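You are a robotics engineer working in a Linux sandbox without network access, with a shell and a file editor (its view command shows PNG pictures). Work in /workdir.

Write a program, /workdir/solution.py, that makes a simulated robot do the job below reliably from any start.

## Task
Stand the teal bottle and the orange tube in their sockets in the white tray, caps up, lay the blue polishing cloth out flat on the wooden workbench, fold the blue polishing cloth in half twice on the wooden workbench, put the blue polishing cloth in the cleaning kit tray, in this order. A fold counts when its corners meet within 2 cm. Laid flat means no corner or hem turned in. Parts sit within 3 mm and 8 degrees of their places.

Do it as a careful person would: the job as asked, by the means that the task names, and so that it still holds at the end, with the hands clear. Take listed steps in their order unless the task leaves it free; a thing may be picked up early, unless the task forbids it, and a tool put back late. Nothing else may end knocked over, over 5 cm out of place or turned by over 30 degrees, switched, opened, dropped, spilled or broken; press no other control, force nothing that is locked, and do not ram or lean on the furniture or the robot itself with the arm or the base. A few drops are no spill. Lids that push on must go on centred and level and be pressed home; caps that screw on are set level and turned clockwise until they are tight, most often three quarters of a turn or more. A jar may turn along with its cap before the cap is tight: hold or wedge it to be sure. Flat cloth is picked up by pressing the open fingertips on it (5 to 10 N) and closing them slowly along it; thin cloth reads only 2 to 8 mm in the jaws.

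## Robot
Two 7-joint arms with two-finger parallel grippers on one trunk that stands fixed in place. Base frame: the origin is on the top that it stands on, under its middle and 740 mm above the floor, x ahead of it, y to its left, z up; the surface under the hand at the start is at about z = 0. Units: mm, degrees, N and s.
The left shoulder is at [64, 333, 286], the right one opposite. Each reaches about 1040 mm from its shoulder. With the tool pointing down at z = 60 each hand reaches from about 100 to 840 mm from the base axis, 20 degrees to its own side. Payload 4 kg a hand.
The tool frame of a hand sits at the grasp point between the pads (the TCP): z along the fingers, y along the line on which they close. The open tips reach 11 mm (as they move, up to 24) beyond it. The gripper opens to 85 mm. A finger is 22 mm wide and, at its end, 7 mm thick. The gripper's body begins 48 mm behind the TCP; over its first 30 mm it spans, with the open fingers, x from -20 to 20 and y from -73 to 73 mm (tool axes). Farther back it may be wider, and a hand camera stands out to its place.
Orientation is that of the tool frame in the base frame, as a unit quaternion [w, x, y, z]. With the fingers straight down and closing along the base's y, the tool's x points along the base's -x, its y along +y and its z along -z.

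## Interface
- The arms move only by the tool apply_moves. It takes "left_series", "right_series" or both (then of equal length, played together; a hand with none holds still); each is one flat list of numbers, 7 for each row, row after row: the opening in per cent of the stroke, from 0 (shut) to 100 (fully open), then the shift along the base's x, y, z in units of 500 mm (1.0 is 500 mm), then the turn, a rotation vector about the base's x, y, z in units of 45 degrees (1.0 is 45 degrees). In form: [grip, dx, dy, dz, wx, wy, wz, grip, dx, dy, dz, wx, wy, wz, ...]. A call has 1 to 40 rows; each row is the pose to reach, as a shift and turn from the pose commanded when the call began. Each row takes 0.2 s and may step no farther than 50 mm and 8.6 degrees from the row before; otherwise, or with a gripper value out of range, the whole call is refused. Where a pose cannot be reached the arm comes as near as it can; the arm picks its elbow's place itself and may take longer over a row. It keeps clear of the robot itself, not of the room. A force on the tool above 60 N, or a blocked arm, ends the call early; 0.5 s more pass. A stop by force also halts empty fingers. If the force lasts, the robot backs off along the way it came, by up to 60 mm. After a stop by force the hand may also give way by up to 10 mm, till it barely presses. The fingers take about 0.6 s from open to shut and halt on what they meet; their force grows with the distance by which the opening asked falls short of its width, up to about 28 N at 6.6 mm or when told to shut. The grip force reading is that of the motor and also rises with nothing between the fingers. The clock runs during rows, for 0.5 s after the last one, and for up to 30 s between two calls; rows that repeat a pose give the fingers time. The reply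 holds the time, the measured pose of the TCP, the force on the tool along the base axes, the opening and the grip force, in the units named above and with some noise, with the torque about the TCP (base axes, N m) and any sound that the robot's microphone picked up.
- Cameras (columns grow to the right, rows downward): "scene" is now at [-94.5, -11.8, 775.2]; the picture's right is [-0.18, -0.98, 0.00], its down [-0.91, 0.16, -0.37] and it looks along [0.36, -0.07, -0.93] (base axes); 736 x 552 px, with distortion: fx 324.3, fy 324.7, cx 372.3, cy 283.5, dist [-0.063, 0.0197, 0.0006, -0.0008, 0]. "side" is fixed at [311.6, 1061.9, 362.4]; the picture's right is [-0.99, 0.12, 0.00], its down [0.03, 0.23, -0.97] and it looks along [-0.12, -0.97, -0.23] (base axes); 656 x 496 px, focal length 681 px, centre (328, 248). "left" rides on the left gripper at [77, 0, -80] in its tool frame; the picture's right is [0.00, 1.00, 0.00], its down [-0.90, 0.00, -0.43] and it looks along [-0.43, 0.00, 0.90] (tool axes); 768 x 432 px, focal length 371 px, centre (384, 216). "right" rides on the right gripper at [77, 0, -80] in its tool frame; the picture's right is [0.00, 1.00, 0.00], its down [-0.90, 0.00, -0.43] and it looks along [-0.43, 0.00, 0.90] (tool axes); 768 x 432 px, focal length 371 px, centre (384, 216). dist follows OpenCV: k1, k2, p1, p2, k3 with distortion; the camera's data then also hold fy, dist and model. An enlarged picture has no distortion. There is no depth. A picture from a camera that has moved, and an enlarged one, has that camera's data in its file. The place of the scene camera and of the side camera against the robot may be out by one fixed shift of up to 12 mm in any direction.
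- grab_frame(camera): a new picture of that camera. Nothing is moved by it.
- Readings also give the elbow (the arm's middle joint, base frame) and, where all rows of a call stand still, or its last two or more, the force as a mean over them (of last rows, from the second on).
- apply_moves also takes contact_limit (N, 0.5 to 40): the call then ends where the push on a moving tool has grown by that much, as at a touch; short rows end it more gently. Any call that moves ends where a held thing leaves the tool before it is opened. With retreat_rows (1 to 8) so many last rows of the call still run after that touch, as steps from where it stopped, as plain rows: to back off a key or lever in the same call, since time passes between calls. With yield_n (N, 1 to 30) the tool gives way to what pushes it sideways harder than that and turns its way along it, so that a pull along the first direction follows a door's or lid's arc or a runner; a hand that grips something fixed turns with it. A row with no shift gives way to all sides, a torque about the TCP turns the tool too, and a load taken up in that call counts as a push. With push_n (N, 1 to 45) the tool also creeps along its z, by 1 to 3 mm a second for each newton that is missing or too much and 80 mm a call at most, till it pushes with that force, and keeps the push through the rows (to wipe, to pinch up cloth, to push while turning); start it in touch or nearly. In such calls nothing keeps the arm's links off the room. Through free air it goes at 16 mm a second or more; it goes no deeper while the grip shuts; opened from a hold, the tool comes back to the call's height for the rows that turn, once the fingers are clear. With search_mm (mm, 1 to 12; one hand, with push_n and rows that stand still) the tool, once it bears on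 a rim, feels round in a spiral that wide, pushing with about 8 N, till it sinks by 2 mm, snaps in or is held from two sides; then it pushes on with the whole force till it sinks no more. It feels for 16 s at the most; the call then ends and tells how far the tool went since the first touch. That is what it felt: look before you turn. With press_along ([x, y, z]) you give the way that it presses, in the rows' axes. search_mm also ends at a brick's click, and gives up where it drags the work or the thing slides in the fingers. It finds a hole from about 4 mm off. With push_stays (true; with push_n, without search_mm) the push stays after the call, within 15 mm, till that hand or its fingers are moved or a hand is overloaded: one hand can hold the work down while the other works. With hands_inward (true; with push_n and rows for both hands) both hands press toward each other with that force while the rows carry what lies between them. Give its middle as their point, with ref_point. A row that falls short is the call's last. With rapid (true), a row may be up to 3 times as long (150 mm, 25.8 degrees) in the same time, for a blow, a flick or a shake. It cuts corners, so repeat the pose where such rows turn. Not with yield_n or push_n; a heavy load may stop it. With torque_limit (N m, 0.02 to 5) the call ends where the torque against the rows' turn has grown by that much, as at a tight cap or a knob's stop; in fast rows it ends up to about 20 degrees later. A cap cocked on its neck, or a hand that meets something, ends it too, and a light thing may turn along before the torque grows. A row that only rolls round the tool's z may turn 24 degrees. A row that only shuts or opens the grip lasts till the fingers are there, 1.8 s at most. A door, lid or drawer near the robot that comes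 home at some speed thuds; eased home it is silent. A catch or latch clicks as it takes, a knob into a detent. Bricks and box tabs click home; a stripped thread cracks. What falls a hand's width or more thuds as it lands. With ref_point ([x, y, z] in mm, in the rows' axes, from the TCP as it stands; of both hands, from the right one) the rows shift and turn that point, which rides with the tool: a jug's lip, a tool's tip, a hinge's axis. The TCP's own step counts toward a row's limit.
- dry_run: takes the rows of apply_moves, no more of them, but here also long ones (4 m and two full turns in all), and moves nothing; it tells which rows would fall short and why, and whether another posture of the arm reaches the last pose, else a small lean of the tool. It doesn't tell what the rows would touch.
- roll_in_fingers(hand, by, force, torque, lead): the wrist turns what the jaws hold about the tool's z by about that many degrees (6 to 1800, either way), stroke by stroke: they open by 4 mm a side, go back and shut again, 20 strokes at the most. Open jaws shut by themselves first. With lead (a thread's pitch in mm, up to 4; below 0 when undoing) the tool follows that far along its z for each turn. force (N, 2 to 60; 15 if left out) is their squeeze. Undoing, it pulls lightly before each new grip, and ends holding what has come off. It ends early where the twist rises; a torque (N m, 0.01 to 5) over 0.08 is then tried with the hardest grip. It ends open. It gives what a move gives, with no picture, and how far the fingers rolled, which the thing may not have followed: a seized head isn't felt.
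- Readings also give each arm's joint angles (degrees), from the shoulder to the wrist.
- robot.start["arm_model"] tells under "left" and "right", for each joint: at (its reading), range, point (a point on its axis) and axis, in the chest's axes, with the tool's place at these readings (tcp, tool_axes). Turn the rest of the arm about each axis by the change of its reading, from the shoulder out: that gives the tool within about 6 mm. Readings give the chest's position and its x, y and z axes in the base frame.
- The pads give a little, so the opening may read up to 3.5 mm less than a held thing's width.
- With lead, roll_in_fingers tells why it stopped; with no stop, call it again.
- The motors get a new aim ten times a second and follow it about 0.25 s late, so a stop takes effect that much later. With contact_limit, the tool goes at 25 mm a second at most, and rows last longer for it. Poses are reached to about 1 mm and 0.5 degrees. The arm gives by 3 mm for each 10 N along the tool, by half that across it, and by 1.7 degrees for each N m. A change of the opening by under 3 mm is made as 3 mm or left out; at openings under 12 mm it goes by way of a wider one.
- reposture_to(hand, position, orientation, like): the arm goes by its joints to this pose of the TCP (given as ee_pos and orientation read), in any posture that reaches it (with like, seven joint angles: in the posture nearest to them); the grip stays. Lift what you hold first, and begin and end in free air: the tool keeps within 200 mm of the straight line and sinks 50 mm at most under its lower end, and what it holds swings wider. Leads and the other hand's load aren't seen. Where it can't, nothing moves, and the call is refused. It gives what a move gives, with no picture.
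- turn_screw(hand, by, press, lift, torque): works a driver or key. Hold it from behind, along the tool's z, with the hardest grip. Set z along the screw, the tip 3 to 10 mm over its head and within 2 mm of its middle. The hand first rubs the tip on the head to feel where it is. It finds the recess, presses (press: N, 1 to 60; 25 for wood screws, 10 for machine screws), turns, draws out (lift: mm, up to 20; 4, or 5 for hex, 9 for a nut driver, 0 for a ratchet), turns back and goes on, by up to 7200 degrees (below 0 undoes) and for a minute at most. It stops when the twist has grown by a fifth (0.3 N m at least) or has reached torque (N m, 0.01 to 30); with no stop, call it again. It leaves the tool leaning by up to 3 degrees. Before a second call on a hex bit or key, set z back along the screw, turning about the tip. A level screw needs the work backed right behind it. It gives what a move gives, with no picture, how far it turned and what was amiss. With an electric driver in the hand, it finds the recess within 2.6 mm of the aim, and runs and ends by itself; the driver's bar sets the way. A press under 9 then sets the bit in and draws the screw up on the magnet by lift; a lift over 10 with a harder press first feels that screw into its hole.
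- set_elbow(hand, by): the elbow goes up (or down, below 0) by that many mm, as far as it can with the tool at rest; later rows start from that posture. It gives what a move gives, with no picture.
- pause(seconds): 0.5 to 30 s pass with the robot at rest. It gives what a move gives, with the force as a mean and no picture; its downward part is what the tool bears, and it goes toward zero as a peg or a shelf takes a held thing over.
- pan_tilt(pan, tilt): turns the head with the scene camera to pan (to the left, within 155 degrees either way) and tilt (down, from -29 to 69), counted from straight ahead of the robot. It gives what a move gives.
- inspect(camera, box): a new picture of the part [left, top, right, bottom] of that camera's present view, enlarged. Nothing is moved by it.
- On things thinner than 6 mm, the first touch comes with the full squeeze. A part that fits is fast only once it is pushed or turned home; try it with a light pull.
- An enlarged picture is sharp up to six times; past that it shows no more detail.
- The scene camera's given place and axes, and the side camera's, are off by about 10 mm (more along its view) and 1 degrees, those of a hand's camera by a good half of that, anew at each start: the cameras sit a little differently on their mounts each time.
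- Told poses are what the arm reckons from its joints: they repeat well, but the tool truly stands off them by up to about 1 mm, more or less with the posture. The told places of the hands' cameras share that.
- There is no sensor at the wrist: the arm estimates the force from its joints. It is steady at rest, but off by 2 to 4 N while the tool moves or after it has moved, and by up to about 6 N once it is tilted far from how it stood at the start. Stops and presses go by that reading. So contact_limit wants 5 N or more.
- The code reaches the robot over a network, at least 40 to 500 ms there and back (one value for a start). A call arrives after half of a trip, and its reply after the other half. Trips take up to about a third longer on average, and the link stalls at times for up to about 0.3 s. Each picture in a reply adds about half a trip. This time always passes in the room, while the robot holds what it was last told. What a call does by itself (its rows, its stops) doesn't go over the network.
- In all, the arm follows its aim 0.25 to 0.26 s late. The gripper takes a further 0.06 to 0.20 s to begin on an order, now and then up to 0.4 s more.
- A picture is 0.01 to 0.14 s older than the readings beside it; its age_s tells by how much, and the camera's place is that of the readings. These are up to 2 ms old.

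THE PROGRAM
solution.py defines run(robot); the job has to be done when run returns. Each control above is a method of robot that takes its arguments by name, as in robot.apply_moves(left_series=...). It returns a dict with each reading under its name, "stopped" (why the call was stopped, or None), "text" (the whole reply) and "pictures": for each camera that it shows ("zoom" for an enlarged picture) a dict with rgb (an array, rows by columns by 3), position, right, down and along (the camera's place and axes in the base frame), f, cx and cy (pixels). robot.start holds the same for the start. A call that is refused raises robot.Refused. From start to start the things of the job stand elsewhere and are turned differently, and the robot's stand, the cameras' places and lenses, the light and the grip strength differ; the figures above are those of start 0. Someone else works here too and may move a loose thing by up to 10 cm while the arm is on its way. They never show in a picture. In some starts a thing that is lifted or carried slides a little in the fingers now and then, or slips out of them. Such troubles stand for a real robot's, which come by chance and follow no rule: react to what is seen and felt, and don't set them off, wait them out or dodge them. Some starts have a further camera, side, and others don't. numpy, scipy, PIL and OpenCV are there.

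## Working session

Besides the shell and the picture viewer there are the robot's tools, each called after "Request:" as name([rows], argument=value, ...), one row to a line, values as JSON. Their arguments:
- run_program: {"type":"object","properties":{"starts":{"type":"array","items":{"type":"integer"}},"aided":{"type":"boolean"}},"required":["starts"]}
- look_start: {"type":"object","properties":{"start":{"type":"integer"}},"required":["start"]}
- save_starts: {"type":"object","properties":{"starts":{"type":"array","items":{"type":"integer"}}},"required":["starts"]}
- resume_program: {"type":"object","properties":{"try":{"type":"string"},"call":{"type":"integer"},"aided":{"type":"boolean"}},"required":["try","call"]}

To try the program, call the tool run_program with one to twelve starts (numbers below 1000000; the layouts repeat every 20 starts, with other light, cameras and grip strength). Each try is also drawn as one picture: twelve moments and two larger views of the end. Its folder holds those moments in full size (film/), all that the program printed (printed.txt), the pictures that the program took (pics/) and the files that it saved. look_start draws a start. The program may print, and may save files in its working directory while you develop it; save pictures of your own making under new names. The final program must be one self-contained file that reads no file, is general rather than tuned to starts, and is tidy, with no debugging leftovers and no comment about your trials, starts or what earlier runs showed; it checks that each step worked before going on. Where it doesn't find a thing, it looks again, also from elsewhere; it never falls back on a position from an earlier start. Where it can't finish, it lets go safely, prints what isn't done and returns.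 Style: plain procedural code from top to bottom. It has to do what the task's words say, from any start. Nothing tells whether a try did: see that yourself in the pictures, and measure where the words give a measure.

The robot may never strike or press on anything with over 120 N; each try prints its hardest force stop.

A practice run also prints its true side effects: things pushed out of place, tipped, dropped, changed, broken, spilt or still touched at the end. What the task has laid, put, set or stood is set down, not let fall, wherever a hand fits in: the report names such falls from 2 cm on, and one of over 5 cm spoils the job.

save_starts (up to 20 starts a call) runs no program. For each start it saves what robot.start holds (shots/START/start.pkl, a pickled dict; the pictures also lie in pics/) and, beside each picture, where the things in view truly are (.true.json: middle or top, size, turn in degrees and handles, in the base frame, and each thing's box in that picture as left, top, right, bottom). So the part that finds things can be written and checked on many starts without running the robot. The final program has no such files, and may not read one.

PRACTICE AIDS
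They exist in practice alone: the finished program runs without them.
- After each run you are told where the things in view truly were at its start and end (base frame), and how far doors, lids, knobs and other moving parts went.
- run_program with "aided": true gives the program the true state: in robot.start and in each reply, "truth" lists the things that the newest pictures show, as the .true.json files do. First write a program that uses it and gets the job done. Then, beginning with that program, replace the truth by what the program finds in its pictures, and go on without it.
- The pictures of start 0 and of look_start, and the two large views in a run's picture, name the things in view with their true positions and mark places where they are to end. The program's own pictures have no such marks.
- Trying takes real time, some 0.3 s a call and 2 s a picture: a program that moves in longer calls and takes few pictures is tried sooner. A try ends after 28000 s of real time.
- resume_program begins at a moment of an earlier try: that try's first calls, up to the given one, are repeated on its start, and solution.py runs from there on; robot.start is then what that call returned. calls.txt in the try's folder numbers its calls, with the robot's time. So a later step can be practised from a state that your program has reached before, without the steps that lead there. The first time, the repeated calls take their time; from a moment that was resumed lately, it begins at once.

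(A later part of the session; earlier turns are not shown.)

Request:
run_program(starts=[0,1,2,4,5,6,7,8], aided=true)

```text
start 0: the program ran to its end; ended at 213 s after 83 calls; force stops 0; side effects: none; picture: runs/017_start0/film.png
truly, at the start (base frame, mm): teal mist bottle middle [478.0, -210.0, 16.0], turned -84.0 degrees; orange swab tube middle [330.0, -205.0, 9.0], turned 0.0 degrees; blue polishing cloth middle [364.0, 90.0, 16.0], its own corners [[296.0, 162.0, 13.0], [351.0, 89.0, 1.0], [385.0, -76.0, 1.0], [431.0, 176.0, 1.0]], 36% lying open; wooden workbench top [339.0, -135.0, 0.0], turned 90.0 degrees; cleaning kit tray top [340.0, -353.0, 4.0], turned 90.0 degrees; cleaning kit tray middle [340.0, -385.0, 15.0], turned -90.0 degrees
truly, at the end (base frame, mm): teal mist bottle middle [478.0, -210.0, 16.0], turned -84.0 degrees; orange swab tube middle [330.0, -205.0, 9.0], turned 0.0 degrees; blue polishing cloth middle [403.0, 8.0, 4.0], its own corners [[340.0, 146.0, 9.0], [327.0, -115.0, 7.0], [349.0, -137.0, 4.0], [344.0, 141.0, 6.0]], 46% lying open; wooden workbench top [339.0, -135.0, 0.0], turned 90.0 degrees; cleaning kit tray top [340.0, -353.0, 4.0], turned 90.0 degrees; cleaning kit tray middle [340.0, -385.0, 15.0], turned -90.0 degrees
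SPREAD (8, 50)
spread [2.4, 2.0]
flat t52 [[274, 178, 2], [267, -111, 7], [551, -118, 1], [551, 157, 1]] sides [289, 289, 285, 291] 
S 40 6 step 0 dt9 along [ 16  16 -14  -9] lat [ 4  1 -9  4] | l tilt -0.16 tq 0.20 F 6.5/1.6 z1.1 gap 2.4 | r tilt -0.17 tq 0.02 F 4.9/0.7 z1.0 gap 2.4
S 40 10 smooth 0 dt12 along [ 14  16 -12 -12] lat [ 3 -3 -2  3] | l tilt -0.00 tq 0.08 F 9.9/1.4 z1.2 gap 2.4 | r tilt -0.08 tq 0.20 F 9.5/-0.7 z1.4 gap 2.4
S 40 10 step 0.8 dt10 along [ 15  12  -7 -12] lat [ 3 -2  0  4] | l tilt 0.58 tq -0.28 F 9.6/-1.2 z1.1 gap 2.7 | r tilt 0.32 tq -0.21 F 10.5/0.3 z1.0 gap 3.7
S 30 10 smooth 0 dt10 along [ 13  11 -13  -8] lat [ 1 -3 -5  0] | l tilt -0.08 tq 0.22 F 10.0/-0.1 z1.1 gap 2.4 | r tilt -0.24 tq 0.06 F 9.9/0.1 z1.2 gap 2.4
S 44 10 smooth 0 dt11 along [ 15  17  -5 -12] lat [ 2 -4  0  2] | l tilt -0.07 tq -0.00 F 10.3/1.1 z1.0 gap 2.0 | r tilt -0.00 tq 0.38 F 10.6/0.4 z1.0 gap 2.7
hang [2.0, 2.4]
fold1 t153 [[325, 170, 6], [327, -119, 4], [358, -138, 6], [330, 150, 3]] sides [299, 144, 309, 146] (20, 36)
S 50 10 smooth 0 dt11 along [-31  22  19 -19] lat [-10  -3   4 -10] | l tilt -0.13 tq -0.07 F 9.4/2.1 z1.9 gap 3.7 | r tilt -0.07 tq 0.12 F 10.2/0.6 z2.2 gap 10.5
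S 40 10 smooth 0 dt11 along [-21  21  15 -15] lat [-1 10 11 -1] | l tilt -0.23 tq -0.37 F 9.4/1.2 z1.4 gap 2.7 | r tilt -0.11 tq -0.28 F 9.2/1.7 z2.4 gap 2.7
S 64 10 smooth 0 dt12 along [-23  33  31 -25] lat [-6  3  8 -5] | l tilt -0.17 tq -0.41 F 11.0/0.2 z1.3 gap 3.1 | r tilt -0.17 tq -0.07 F 9.0/2.2 z1.8 gap 3.1

start 1: the program ran to its end; ended at 188 s after 84 calls; force stops 0; side effects: none; picture: runs/017_start1/film.png
truly, at the start (base frame, mm): teal mist bottle middle [441.0, -202.0, 16.0], turned -94.0 degrees; orange swab tube middle [330.0, -205.0, 9.0], turned 0.0 degrees; blue polishing cloth middle [364.0, 90.0, 16.0], its own corners [[296.0, 162.0, 13.0], [351.0, 89.0, 1.0], [385.0, -77.0, 1.0], [431.0, 175.0, 1.0]], 36% lying open; wooden workbench top [339.0, -135.0, 0.0], turned 90.0 degrees; cleaning kit tray top [340.0, -354.0, 4.0], turned 90.0 degrees; cleaning kit tray middle [340.0, -385.0, 15.0], turned -90.0 degrees
truly, at the end (base frame, mm): teal mist bottle middle [441.0, -202.0, 16.0], turned -94.0 degrees; orange swab tube middle [330.0, -205.0, 9.0], turned 0.0 degrees; blue polishing cloth middle [405.0, 29.0, 3.0], its own corners [[325.0, 171.0, 1.0], [320.0, -103.0, 6.0], [356.0, -111.0, 5.0], [358.0, 168.0, 4.0]], 52% lying open; wooden workbench top [339.0, -135.0, 0.0], turned 90.0 degrees; cleaning kit tray top [340.0, -354.0, 4.0], turned 90.0 degrees; cleaning kit tray middle [340.0, -385.0, 15.0], turned -90.0 degrees
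SPREAD (5, 50)
spread [1.6, 1.6]
flat t42 [[272, 181, 4], [268, -108, 7], [539, -121, 1], [552, 157, 1]] sides [280, 289, 282, 281] 
S 50 6 smooth 0 dt10 along [ 25  23 -11 -13] lat [  3  -1 -10   2] | l tilt 0.00 tq -0.20 F 4.0/1.6 z1.3 gap 2.4 | r tilt -0.08 tq -0.11 F 5.9/0.7 z0.9 gap 1.9
S 40 14 smooth 0 dt10 along [ 17  18  -3 -13] lat [ 5 -4  0  4] | l tilt -0.16 tq 0.07 F 14.7/0.4 z0.9 gap 3.2 | r tilt 0.08 tq 0.19 F 15.2/1.5 z1.1 gap 1.9
S 40 6 smooth 0 dt11 along [ 1 16 -2 -9] lat [-5 -6 -1  1] | l tilt -0.01 tq 0.12 F 7.1/-0.5 z1.3 gap 2.4 | r tilt -0.01 tq 0.05 F 6.9/1.1 z1.1 gap 2.4
S 50 10 step 0 dt10 along [ 11  19  -2 -21] lat [ 3 -2  5  8] | l tilt -0.16 tq 0.03 F 9.8/-0.6 z1.0 gap 2.4 | r tilt -0.09 tq 0.40 F 10.4/1.8 z1.1 gap 2.4
S 44 10 smooth 0 dt10 along [  2  18  -8 -14] lat [-3 -6 -1  4] | l tilt -0.08 tq 0.06 F 10.5/-0.5 z0.8 gap 2.4 | r tilt -0.00 tq -0.02 F 10.1/1.2 z1.1 gap 4.1
hang [2.4, 3.5]
fold1 t134 [[319, 178, 1], [314, -112, 6], [356, -122, 5], [354, 171, 2]] sides [285, 161, 292, 145] (35, 43)
S 50 6 smooth 0 dt12 along [-13  15   8  -7] lat [-12 -11 -14 -16] | l tilt 0.01 tq 0.07 F 7.2/0.5 z1.5 gap 3.2 | r tilt -0.02 tq -0.06 F 4.8/1.0 z2.1 gap 1.9
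S 50 15 smooth 0 dt10 along [-13  23  23 -16] lat [-9  3  8 -6] | l tilt 0.13 tq -0.33 F 14.7/0.5 z1.6 gap 8.9 | r tilt 0.22 tq 0.15 F 13.9/2.0 z2.1 gap 8.4
S 50 10 step 0 dt9 along [-21  21  23 -22] lat [-1  1  3  0] | l tilt 0.04 tq -0.07 F 10.3/0.9 z1.9 gap 3.5 | r tilt 0.05 tq 0.10 F 10.8/1.0 z2.2 gap 2.7

start 2: the program crashed; ended at 56 s after 21 calls; force stops 0; side effects: none; picture: runs/017_start2/film.png
truly, at the start (base frame, mm): teal mist bottle middle [444.0, -187.0, 16.0], turned -95.0 degrees; orange swab tube middle [330.0, -205.0, 9.0], turned 0.0 degrees; blue polishing cloth middle [364.0, 90.0, 16.0], its own corners [[296.0, 162.0, 13.0], [351.0, 89.0, 1.0], [385.0, -76.0, 1.0], [431.0, 176.0, 1.0]], 36% lying open; wooden workbench top [339.0, -135.0, 0.0], turned 90.0 degrees; cleaning kit tray top [340.0, -353.0, 4.0], turned 90.0 degrees; cleaning kit tray middle [340.0, -385.0, 15.0], turned -90.0 degrees
truly, at the end (base frame, mm): teal mist bottle middle [444.0, -187.0, 16.0], turned -95.0 degrees; orange swab tube middle [330.0, -205.0, 9.0], turned 0.0 degrees; blue polishing cloth middle [365.0, 149.0, 13.0], its own corners [[353.0, 182.0, 1.0], [333.0, 144.0, 2.0], [293.0, 137.0, 31.0], [545.0, 144.0, 1.0]], 38% lying open; wooden workbench top [339.0, -135.0, 0.0], turned 90.0 degrees; cleaning kit tray top [340.0, -353.0, 4.0], turned 90.0 degrees; cleaning kit tray middle [340.0, -385.0, 15.0], turned -90.0 degrees
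SPREAD (2, 50)
spread [1.9, 0.0]
flat t48 [[353, 182, 1], [333, 144, 2], [293, 137, 31], [545, 144, 1]] sides [204, 155, 218, 303] 
Traceback (most recent call last):
  File "solution.py", line 799, in run
    for j in range(4): one(ONE[(4 * i + j) % 10])
                       ~~~^^^^^^^^^^^^^^^^^^^^^^^
  File "solution.py", line 768, in one
    if not study(P, R, way, *par, undo=undo): return False
           ~~~~~^^^^^^^^^^^^^^^^^^^^^^^^^^^^
  File "solution.py", line 748, in study
    play({h: [(pose(h)[0], R[h], w)] * 5 for h in P}, push_n=push)
    ~~~~^^^^^^^^^^^^^^^^^^^^^^^^^^^^^^^^^^^^^^^^^^^^^^^^^^^^^^^^^^
  File "solution.py", line 220, in play
    reply = call("apply_moves", **series, **options)
  File "solution.py", line 677, in call
    reply = _call(name, **arguments)
  File "solution.py", line 77, in call
    reply = getattr(state["robot"], name)(**arguments)
Refused: row 1 steps farther than a row can; nothing moved

start 4: the program ran to its end; ended at 218 s after 84 calls; force stops 0; side effects: none; picture: runs/017_start4/film.png
truly, at the start (base frame, mm): teal mist bottle middle [468.0, -188.0, 16.0], turned -97.0 degrees; orange swab tube middle [330.0, -205.0, 9.0], turned 0.0 degrees; blue polishing cloth middle [364.0, 90.0, 16.0], its own corners [[296.0, 162.0, 13.0], [351.0, 89.0, 1.0], [385.0, -76.0, 1.0], [431.0, 176.0, 1.0]], 36% lying open; wooden workbench top [339.0, -135.0, 0.0], turned 90.0 degrees; cleaning kit tray top [340.0, -353.0, 4.0], turned 90.0 degrees; cleaning kit tray middle [340.0, -385.0, 15.0], turned -90.0 degrees
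truly, at the end (base frame, mm): teal mist bottle middle [468.0, -188.0, 16.0], turned -97.0 degrees; orange swab tube middle [330.0, -205.0, 9.0], turned 0.0 degrees; blue polishing cloth middle [400.0, 17.0, 4.0], its own corners [[316.0, 152.0, 5.0], [312.0, -102.0, 6.0], [367.0, -129.0, 12.0], [345.0, 145.0, 1.0]], 49% lying open; wooden workbench top [339.0, -135.0, 0.0], turned 90.0 degrees; cleaning kit tray top [340.0, -353.0, 4.0], turned 90.0 degrees; cleaning kit tray middle [340.0, -385.0, 15.0], turned -90.0 degrees
SPREAD (8, 54)
spread [2.2, 1.4]
flat t56 [[280, 190, 5], [266, -100, 6], [541, -104, 1], [550, 154, 2]] sides [288, 291, 288, 287] 
S 40 10 step 0.8 dt10 along [26 18 -7  1] lat [  5   3 -16   5] | l tilt 0.24 tq 0.01 F 9.9/1.1 z1.7 gap 3.2 | r tilt 0.33 tq -0.10 F 10.0/1.7 z1.1 gap 2.5
S 30 10 smooth 0 dt9 along [12 13 -6 -9] lat [ 3 -1 -3  3] | l tilt -0.01 tq -0.08 F 10.6/0.7 z1.6 gap 2.5 | r tilt 0.06 tq 0.01 F 10.8/0.8 z0.8 gap 3.2
S 50 6 smooth 0 dt10 along [ 22  17 -21 -18] lat [ 4 -3 -7  1] | l tilt 0.01 tq 0.25 F 3.8/0.8 z1.8 gap 2.5 | r tilt -0.01 tq 0.03 F 5.8/0.3 z0.8 gap 2.5
S 40 14 smooth 0 dt10 along [ 17  12   0 -15] lat [ 3 -1  1  6] | l tilt -0.32 tq 0.07 F 13.3/0.9 z1.5 gap 2.9 | r tilt -0.01 tq 0.10 F 13.9/0.6 z0.8 gap 3.2
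S 44 10 smooth 0 dt11 along [ 20  13  -7 -14] lat [ 5 -1 -1  2] | l tilt -0.08 tq 0.01 F 10.1/-0.2 z1.6 gap 2.5 | r tilt -0.01 tq -0.12 F 10.1/1.6 z0.9 gap 3.2
hang [2.5, 2.9]
fold1 t158 [[330, 182, 5], [314, -108, 6], [364, -125, 12], [348, 157, 1]] sides [301, 142, 294, 146] (31, 53)
S 40 10 smooth 0 dt11 along [-20  16   3  -6] lat [5 0 1 0] | r tilt -0.11 tq 0.07 F 9.2/1.6 z0.9 gap 4.0
S 64 10 smooth 0 dt12 along [-29  25  21 -24] lat [ 8 -3  1  6] | r tilt -0.00 tq 0.23 F 10.3/1.2 z1.2 gap 4.0
S 50 6 smooth 0 dt10 along [-22  16  13 -18] lat [4 0 2 3] | r tilt 0.12 tq 0.04 F 4.3/1.3 z1.4 gap 2.9

start 5: the program ran to its end; ended at 190 s after 84 calls; force stops 0; side effects: none; picture: runs/017_start5/film.png
truly, at the start (base frame, mm): teal mist bottle middle [422.0, -195.0, 16.0], turned -93.0 degrees; orange swab tube middle [330.0, -205.0, 9.0], turned 0.0 degrees; blue polishing cloth middle [364.0, 90.0, 16.0], its own corners [[296.0, 162.0, 13.0], [351.0, 89.0, 1.0], [385.0, -76.0, 1.0], [431.0, 176.0, 1.0]], 36% lying open; wooden workbench top [339.0, -135.0, 0.0], turned 90.0 degrees; cleaning kit tray top [340.0, -353.0, 4.0], turned 90.0 degrees; cleaning kit tray middle [340.0, -385.0, 15.0], turned -90.0 degrees
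truly, at the end (base frame, mm): teal mist bottle middle [422.0, -195.0, 16.0], turned -93.0 degrees; orange swab tube middle [330.0, -205.0, 9.0], turned 0.0 degrees; blue polishing cloth middle [409.0, 22.0, 3.0], its own corners [[319.0, 156.0, 1.0], [299.0, -76.0, 6.0], [373.0, -120.0, 5.0], [398.0, 165.0, 7.0]], 53% lying open; wooden workbench top [339.0, -135.0, 0.0], turned 90.0 degrees; cleaning kit tray top [340.0, -353.0, 4.0], turned 90.0 degrees; cleaning kit tray middle [340.0, -385.0, 15.0], turned -90.0 degrees
SPREAD (10, 52)
spread [2.0, 2.0]
flat t52 [[286, 187, 1], [271, -102, 7], [550, -118, 3], [560, 156, 1]] sides [294, 297, 292, 294] 
S 40 6 smooth 0 dt11 along [ 17  16 -13  -5] lat [ 4  1 -7  5] | l tilt -0.08 tq 0.06 F 6.0/0.3 z-0.6 gap 2.5 | r tilt -0.25 tq -0.19 F 3.7/1.8 z1.2 gap 2.0
S 50 10 step 0 dt9 along [ 21  17 -14 -22] lat [ 6 -1  3  9] | l tilt 0.08 tq 0.14 F 7.7/2.1 z-0.6 gap 2.5 | r tilt -0.02 tq 0.32 F 9.5/2.2 z1.1 gap 2.5
S 40 10 fast 0 dt7 along [ 18  16 -12 -11] lat [ 5 -2 -2  3] | l tilt 0.24 tq 0.12 F 10.0/1.2 z-0.6 gap 2.8 | r tilt -0.07 tq -0.15 F 10.3/1.5 z1.1 gap 3.1
S 40 10 smooth -0.8 dt9 along [ 14  17 -10   5] lat [ 0 -3 -9 -3] | l tilt -0.98 tq 0.30 F 9.0/1.7 z0.1 gap 2.5 | r tilt -0.49 tq 0.46 F 10.9/1.0 z1.2 gap 2.0
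S 44 10 smooth 0 dt10 along [ 17  13 -16 -16] lat [ 2 -3 -7  1] | l tilt -0.01 tq 0.38 F 9.7/-0.3 z-0.4 gap 2.8 | r tilt -0.15 tq 0.10 F 11.1/0.0 z1.5 gap 2.0
hang [2.8, 2.0]
fold1 t139 [[339, 185, 1], [313, -103, 6], [388, -125, 4], [371, 165, 1]] sides [300, 152, 292, 164] (37, 78)
S 50 15 smooth 0 dt12 along [-39  27  22 -12] lat [ 22   7  18 -10] | l tilt -0.30 tq -0.28 F 13.9/1.1 z-1.6 gap 4.5 | r tilt -0.28 tq 0.18 F 14.2/3.0 z1.5 gap 8.1
S 50 10 step 0 dt9 along [-14  54  16 -11] lat [ -7   6   1 -21] | l tilt -0.14 tq 0.07 F 10.7/0.6 z-0.2 gap 4.5 | r tilt 0.01 tq 0.24 F 9.4/1.6 z2.2 gap 2.5
S 40 6 step 0 dt9 along [-8  2  7 -9] lat [ -5  -6 -10 -11] | l tilt 0.05 tq -0.17 F 4.2/0.7 z-0.4 gap 3.6 | r tilt -0.06 tq 0.09 F 1.7/2.3 z2.6 gap 3.9

start 6: the program ran to its end; ended at 179 s after 83 calls; force stops 0; side effects: none; picture: runs/017_start6/film.png
truly, at the start (base frame, mm): teal mist bottle middle [459.0, -197.0, 16.0], turned -87.0 degrees; orange swab tube middle [330.0, -205.0, 9.0], turned 0.0 degrees; blue polishing cloth middle [364.0, 90.0, 16.0], its own corners [[296.0, 162.0, 13.0], [351.0, 89.0, 1.0], [385.0, -76.0, 1.0], [431.0, 176.0, 1.0]], 36% lying open; wooden workbench top [339.0, -135.0, 0.0], turned 90.0 degrees; cleaning kit tray top [340.0, -353.0, 4.0], turned 90.0 degrees; cleaning kit tray middle [340.0, -385.0, 15.0], turned -90.0 degrees
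truly, at the end (base frame, mm): teal mist bottle middle [459.0, -197.0, 16.0], turned -87.0 degrees; orange swab tube middle [330.0, -205.0, 9.0], turned 0.0 degrees; blue polishing cloth middle [392.0, 13.0, 2.0], its own corners [[327.0, 156.0, 9.0], [315.0, -115.0, 7.0], [321.0, -123.0, 8.0], [336.0, 156.0, 6.0]], 49% lying open; wooden workbench top [339.0, -135.0, 0.0], turned 90.0 degrees; cleaning kit tray top [340.0, -353.0, 4.0], turned 90.0 degrees; cleaning kit tray middle [340.0, -385.0, 15.0], turned -90.0 degrees
SPREAD (5, 54)
spread [2.0, 1.7]
flat t49 [[273, 170, 1], [269, -118, 7], [556, -123, 1], [554, 155, 1]] sides [281, 280, 275, 282] 
S 40 6 step 0 dt9 along [ 15  17 -15 -13] lat [ 2 -1 -5  4] | l tilt -0.16 tq -0.04 F 4.2/0.5 z1.5 gap 2.3 | r tilt -0.08 tq 0.13 F 6.8/-0.6 z0.9 gap 2.3
S 40 10 smooth 0 dt10 along [ 15  16 -14 -11] lat [ 4 -3 -3  2] | l tilt -0.08 tq 0.20 F 10.1/1.0 z1.3 gap 2.3 | r tilt -0.00 tq 0.35 F 11.2/0.6 z1.1 gap 2.0
S 40 10 step 0.8 dt9 along [ 15  16 -13 -16] lat [ 4 -3 -1  2] | l tilt 0.41 tq 0.15 F 10.2/0.8 z1.3 gap 2.0 | r tilt 0.33 tq -0.02 F 8.4/1.3 z1.0 gap 2.3
S 30 10 smooth 0 dt9 along [ 12  14 -13 -13] lat [ 4 -1 -2  3] | l tilt -0.08 tq 0.46 F 11.2/0.6 z1.4 gap 2.3 | r tilt -0.08 tq 0.11 F 9.2/-0.2 z1.3 gap 2.3
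S 44 10 smooth 0 dt7 along [ 16  15 -15 -13] lat [ 4 -3 -2  2] | l tilt -0.24 tq 0.19 F 10.4/1.6 z1.3 gap 2.0 | r tilt -0.08 tq -0.06 F 10.3/-1.0 z0.7 gap 2.0
hang [2.0, 2.0]
fold1 t131 [[324, 169, 9], [324, -120, 8], [329, -124, 8], [330, 163, 5]] sides [282, 142, 287, 140] (9, 6)
S 50 10 fast 0 dt7 along [-29  25  21 -18] lat [ 2  0  0 -6] | l tilt 0.02 tq -0.10 F 9.5/-0.1 z2.0 gap 5.0 | r tilt -0.23 tq -0.21 F 9.3/0.3 z2.3 gap 4.0
S 50 10 smooth 0 dt12 along [-11  19  15 -15] lat [-14   0  -1 -11] | l tilt -0.03 tq -0.28 F 10.0/0.5 z2.2 gap 3.6 | r tilt -0.08 tq 0.20 F 11.1/0.8 z2.5 gap 9.9
S 40 10 smooth 0 dt9 along [-17  17  18 -17] lat [-1  2  3  0] | l tilt -0.25 tq -0.19 F 11.0/1.7 z1.9 gap 4.0 | r tilt -0.10 tq 0.12 F 9.2/-0.2 z2.1 gap 3.6

start 7: the program ran to its end; ended at 192 s after 83 calls; force stops 0; side effects: none; picture: runs/017_start7/film.png
truly, at the start (base frame, mm): teal mist bottle middle [467.0, -184.0, 16.0], turned -71.0 degrees; orange swab tube middle [330.0, -205.0, 9.0], turned 0.0 degrees; blue polishing cloth middle [364.0, 90.0, 16.0], its own corners [[296.0, 162.0, 13.0], [351.0, 89.0, 1.0], [385.0, -76.0, 1.0], [431.0, 176.0, 1.0]], 36% lying open; wooden workbench top [339.0, -135.0, 0.0], turned 90.0 degrees; cleaning kit tray top [340.0, -353.0, 4.0], turned 90.0 degrees; cleaning kit tray middle [340.0, -385.0, 15.0], turned -90.0 degrees
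truly, at the end (base frame, mm): teal mist bottle middle [467.0, -184.0, 16.0], turned -71.0 degrees; orange swab tube middle [330.0, -205.0, 9.0], turned 0.0 degrees; blue polishing cloth middle [403.0, 22.0, 3.0], its own corners [[333.0, 167.0, 4.0], [321.0, -105.0, 8.0], [345.0, -115.0, 9.0], [364.0, 169.0, 5.0]], 51% lying open; wooden workbench top [339.0, -135.0, 0.0], turned 90.0 degrees; cleaning kit tray top [340.0, -353.0, 4.0], turned 90.0 degrees; cleaning kit tray middle [340.0, -385.0, 15.0], turned -90.0 degrees
SPREAD (2, 54)
spread [1.7, 1.7]
flat t46 [[262, 168, 2], [268, -118, 7], [554, -115, 1], [548, 151, 1]] sides [287, 297, 295, 291] 
S 50 6 smooth 0 dt10 along [ 25  18 -14  -7] lat [  6   1 -11   5] | l tilt -0.16 tq 0.04 F 4.5/1.4 z1.3 gap 2.1 | r tilt 0.08 tq -0.06 F 7.7/-0.9 z0.9 gap 2.3
S 40 14 smooth 0 dt10 along [ 16  18 -15 -13] lat [ 6 -3 -4  3] | l tilt -0.24 tq 0.52 F 13.4/0.4 z1.1 gap 2.7 | r tilt 0.08 tq 0.19 F 12.5/-1.3 z0.7 gap 2.3
S 40 6 smooth 0 dt11 along [ 14  16 -16 -13] lat [ 3 -4 -6  2] | l tilt 0.16 tq -0.06 F 2.6/1.7 z1.5 gap 2.3 | r tilt 0.08 tq 0.30 F 7.4/-0.8 z0.9 gap 2.1
S 50 10 step 0 dt9 along [ 26  22 -26 -20] lat [ 5 -4 -7  2] | l tilt -0.08 tq 0.14 F 9.5/1.9 z1.3 gap 2.3 | r tilt 0.24 tq -0.03 F 9.7/-1.4 z0.9 gap 2.1
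S 44 10 smooth 0 dt11 along [ 17  19  -4 -13] lat [ 4 -3  1  4] | l tilt -0.08 tq 0.04 F 8.9/1.7 z1.1 gap 3.6 | r tilt 0.16 tq 0.25 F 11.5/0.2 z0.9 gap 2.3
hang [2.1, 2.3]
fold1 t138 [[337, 178, 10], [318, -109, 8], [338, -119, 10], [346, 167, 5]] sides [296, 146, 307, 148] (15, 22)
S 64 10 smooth 0 dt12 along [-30  30  29 -26] lat [ 3  2  2 -4] | l tilt 0.01 tq -0.12 F 8.7/1.7 z1.9 gap 8.8 | r tilt 0.08 tq 0.26 F 10.0/-0.9 z2.2 gap 3.6
S 50 6 smooth 0 dt12 along [-27  23  19 -15] lat [12  4  1 -3] | l tilt 0.08 tq 0.07 F 5.1/0.7 z2.3 gap 8.8 | r tilt 0.14 tq 0.01 F 5.6/-1.1 z2.2 gap 3.6
S 50 15 smooth 0 dt10 along [-14  21  22 -17] lat [-8  3  5 -8] | l tilt -0.13 tq -0.06 F 14.6/1.2 z2.2 gap 4.4 | r tilt -0.12 tq 0.07 F 14.7/-0.7 z1.7 gap 4.8

start 8: the program ran to its end; ended at 180 s after 84 calls; force stops 0; side effects: none; picture: runs/017_start8/film.png
truly, at the start (base frame, mm): teal mist bottle middle [463.0, -199.0, 16.0], turned -87.0 degrees; orange swab tube middle [330.0, -205.0, 9.0], turned 0.0 degrees; blue polishing cloth middle [364.0, 90.0, 16.0], its own corners [[296.0, 162.0, 13.0], [351.0, 89.0, 1.0], [385.0, -76.0, 1.0], [431.0, 176.0, 1.0]], 36% lying open; wooden workbench top [339.0, -135.0, 0.0], turned 90.0 degrees; cleaning kit tray top [340.0, -353.0, 4.0], turned 90.0 degrees; cleaning kit tray middle [340.0, -385.0, 15.0], turned -90.0 degrees
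truly, at the end (base frame, mm): teal mist bottle middle [463.0, -199.0, 16.0], turned -87.0 degrees; orange swab tube middle [330.0, -205.0, 9.0], turned 0.0 degrees; blue polishing cloth middle [389.0, 31.0, 4.0], its own corners [[311.0, 161.0, 2.0], [303.0, -84.0, 4.0], [332.0, -105.0, 7.0], [326.0, 161.0, 2.0]], 47% lying open; wooden workbench top [339.0, -135.0, 0.0], turned 90.0 degrees; cleaning kit tray top [340.0, -353.0, 4.0], turned 90.0 degrees; cleaning kit tray middle [340.0, -385.0, 15.0], turned -90.0 degrees
SPREAD (8, 50)
spread [2.4, 1.8]
flat t42 [[280, 178, 1], [272, -112, 6], [553, -121, 1], [553, 155, 1]] sides [282, 286, 284, 284] 
S 40 10 fast 0 dt8 along [ 15  17 -11  -8] lat [ 3  0 -6  6] | l tilt -0.16 tq 0.43 F 9.4/0.4 z0.7 gap 2.4 | r tilt -0.00 tq -0.09 F 10.9/1.8 z1.1 gap 2.8
S 40 10 smooth -0.8 dt10 along [ 15  18 -10 -11] lat [ 3 -2  0  3] | l tilt -0.48 tq 0.07 F 10.6/-1.3 z1.1 gap 2.4 | r tilt -0.72 tq 0.51 F 11.6/1.2 z1.5 gap 2.4
S 40 6 step 0 dt8 along [12 14 -5 -4] lat [ 2 -4 -1  1] | l tilt -0.16 tq -0.03 F 5.4/0.9 z1.0 gap 2.4 | r tilt -0.01 tq -0.09 F 7.4/0.6 z1.1 gap 2.1
S 40 10 smooth 0 dt10 along [12 14 -5 -8] lat [ 2 -2  0  2] | l tilt -0.08 tq 0.29 F 10.3/-0.2 z0.9 gap 2.1 | r tilt -0.25 tq 0.22 F 9.6/-0.3 z1.3 gap 2.4
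S 44 10 smooth 0 dt12 along [ 12  10 -12  -9] lat [ 3 -1 -6  0] | l tilt 0.16 tq -0.01 F 10.3/0.3 z0.8 gap 2.8 | r tilt 0.16 tq 0.10 F 9.7/2.1 z1.1 gap 8.0
hang [2.1, 1.8]
fold1 t134 [[333, 180, 1], [313, -111, 4], [343, -128, 7], [339, 161, 1]] sides [293, 142, 304, 142] (19, 34)
S 50 10 step 0 dt9 along [-25  33  29 -16] lat [12  8 10 10] | r tilt -0.23 tq 0.38 F 10.1/1.9 z1.6 gap 2.8
S 40 6 step 0 dt8 along [-12  24  21 -11] lat [7 6 8 5] | r tilt -0.23 tq 0.31 F 6.4/0.6 z1.4 gap 2.8
S 50 10 fast 0 dt8 along [-28  28  23 -18] lat [9 6 6 4] | r tilt -0.23 tq 0.58 F 12.0/1.0 z1.4 gap 3.8
```

```bash
cd /workdir && cat t/ov.py t/lib.py && ls runs/017_start6 runs/017_start6/pics | head -60
```

```text
# ov.py run [half]: overhead crops of all overview pictures (camera high), one row a start
import sys
exec(open('/workdir/t/lib.py').read())
run=sys.argv[1]; half=int(sys.argv[2]) if len(sys.argv)>2 else 190; px=int(sys.argv[3]) if len(sys.argv)>3 else 300
rows=[]
for d in sorted(glob.glob(f'/workdir/runs/{run}_*'),key=lambda d:int(d.split('start')[-1])):
    k=int(d.split('start')[-1]); F=sorted(glob.glob(d+'/pics/*_right.png')); ims=[]
    fresh(0); state['gain']={}; load(F[0])
    for f in F:
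        if '000_' in f: continue
        v=load(f)
        if v['position'][2]<300 or v['axes'][2,2]>-0.92: continue
        rgb,c=overhead(v,(400,-100),500,1,2); P=patches(coloured(rgb,'blue'),2000)
        if not P: continue
        m=rectangle(c[P[0]])[0]
        im=overhead(v,m,half,1,2*half/px)[0][::-1,::-1].copy(); cv2.putText(im,f'{k} {f[-13:-10]}',(4,16),0,.55,(1,1,0),2); ims.append(im)
    if ims: rows.append(ims)
n=max(map(len,rows)); flat=[i for r in rows for i in r+[r[0]*0]*(n-len(r))]
show(flat,n*max(1,1900//(n*px)))
import pickle, glob, json, time, numpy as np, cv2
exec(''.join(open(f).read() for f in sorted(glob.glob('/workdir/src/[a-z]_*.py'))))
np.set_printoptions(precision=2, suppress=True, linewidth=160)
def fresh(k=0):
    s=pickle.load(open(f'/workdir/shots/{k}/start.pkl','rb'))
    state.update(now=s, chest=np.array(s['chest position'],float), model=s['arm_model'], opening={h:85 for h in HANDS}, mount={c: np.zeros(6) for c in ('left','right','scene','side')}, gain={})
    return {c:as_view(s['pictures'][c],c) for c in ('left','right','scene')}
def load(path, cam=None):
    j=json.load(open(path.replace('.png','.json'))); j['rgb']=cv2.imread(path)[...,::-1].copy()
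    return as_view(j, cam or path.split('_')[-1][:-4])
def show(ims, cols=3, out='/workdir/v/a.png'):
    ims=[(np.clip(i,0,1)*255).astype(np.uint8)[...,::-1] if i.dtype!=np.uint8 else i[...,::-1] for i in ims]
    h=max(i.shape[0] for i in ims); w=max(i.shape[1] for i in ims)
    ims=[np.pad(i,((0,h-i.shape[0]),(0,w-i.shape[1]),(0,0))) for i in ims]
    while len(ims)%cols: ims.append(ims[0]*0)
    cv2.imwrite(out,np.vstack([np.hstack(ims[i:i+cols]) for i in range(0,len(ims),cols)]))
runs/017_start6:
calls.txt
film
film.png
log.txt
pics
printed.txt
solution.py

runs/017_start6/pics:
000_left.json
000_left.png
000_right.json
000_right.png
000_scene.json
000_scene.png
000_side.json
000_side.png
008_scene.json
008_scene.png
021_right.json
021_right.png
030_right.json
030_right.png
033_right.json
033_right.png
039_right.json
039_right.png
042_right.json
042_right.png
048_right.json
048_right.png
051_right.json
051_right.png
057_right.json
057_right.png
060_right.json
060_right.png
065_right.json
065_right.png
070_side.json
070_side.png
076_right.json
076_right.png
084_right.json
084_right.png
087_right.json
087_right.png
092_right.json
092_right.png
095_right.json
095_right.png
100_right.json
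100_right.png
103_right.json
103_right.png
```

```bash
cd /workdir && python3 t/ov.py 017 190 380
```

```text
(no output)
```

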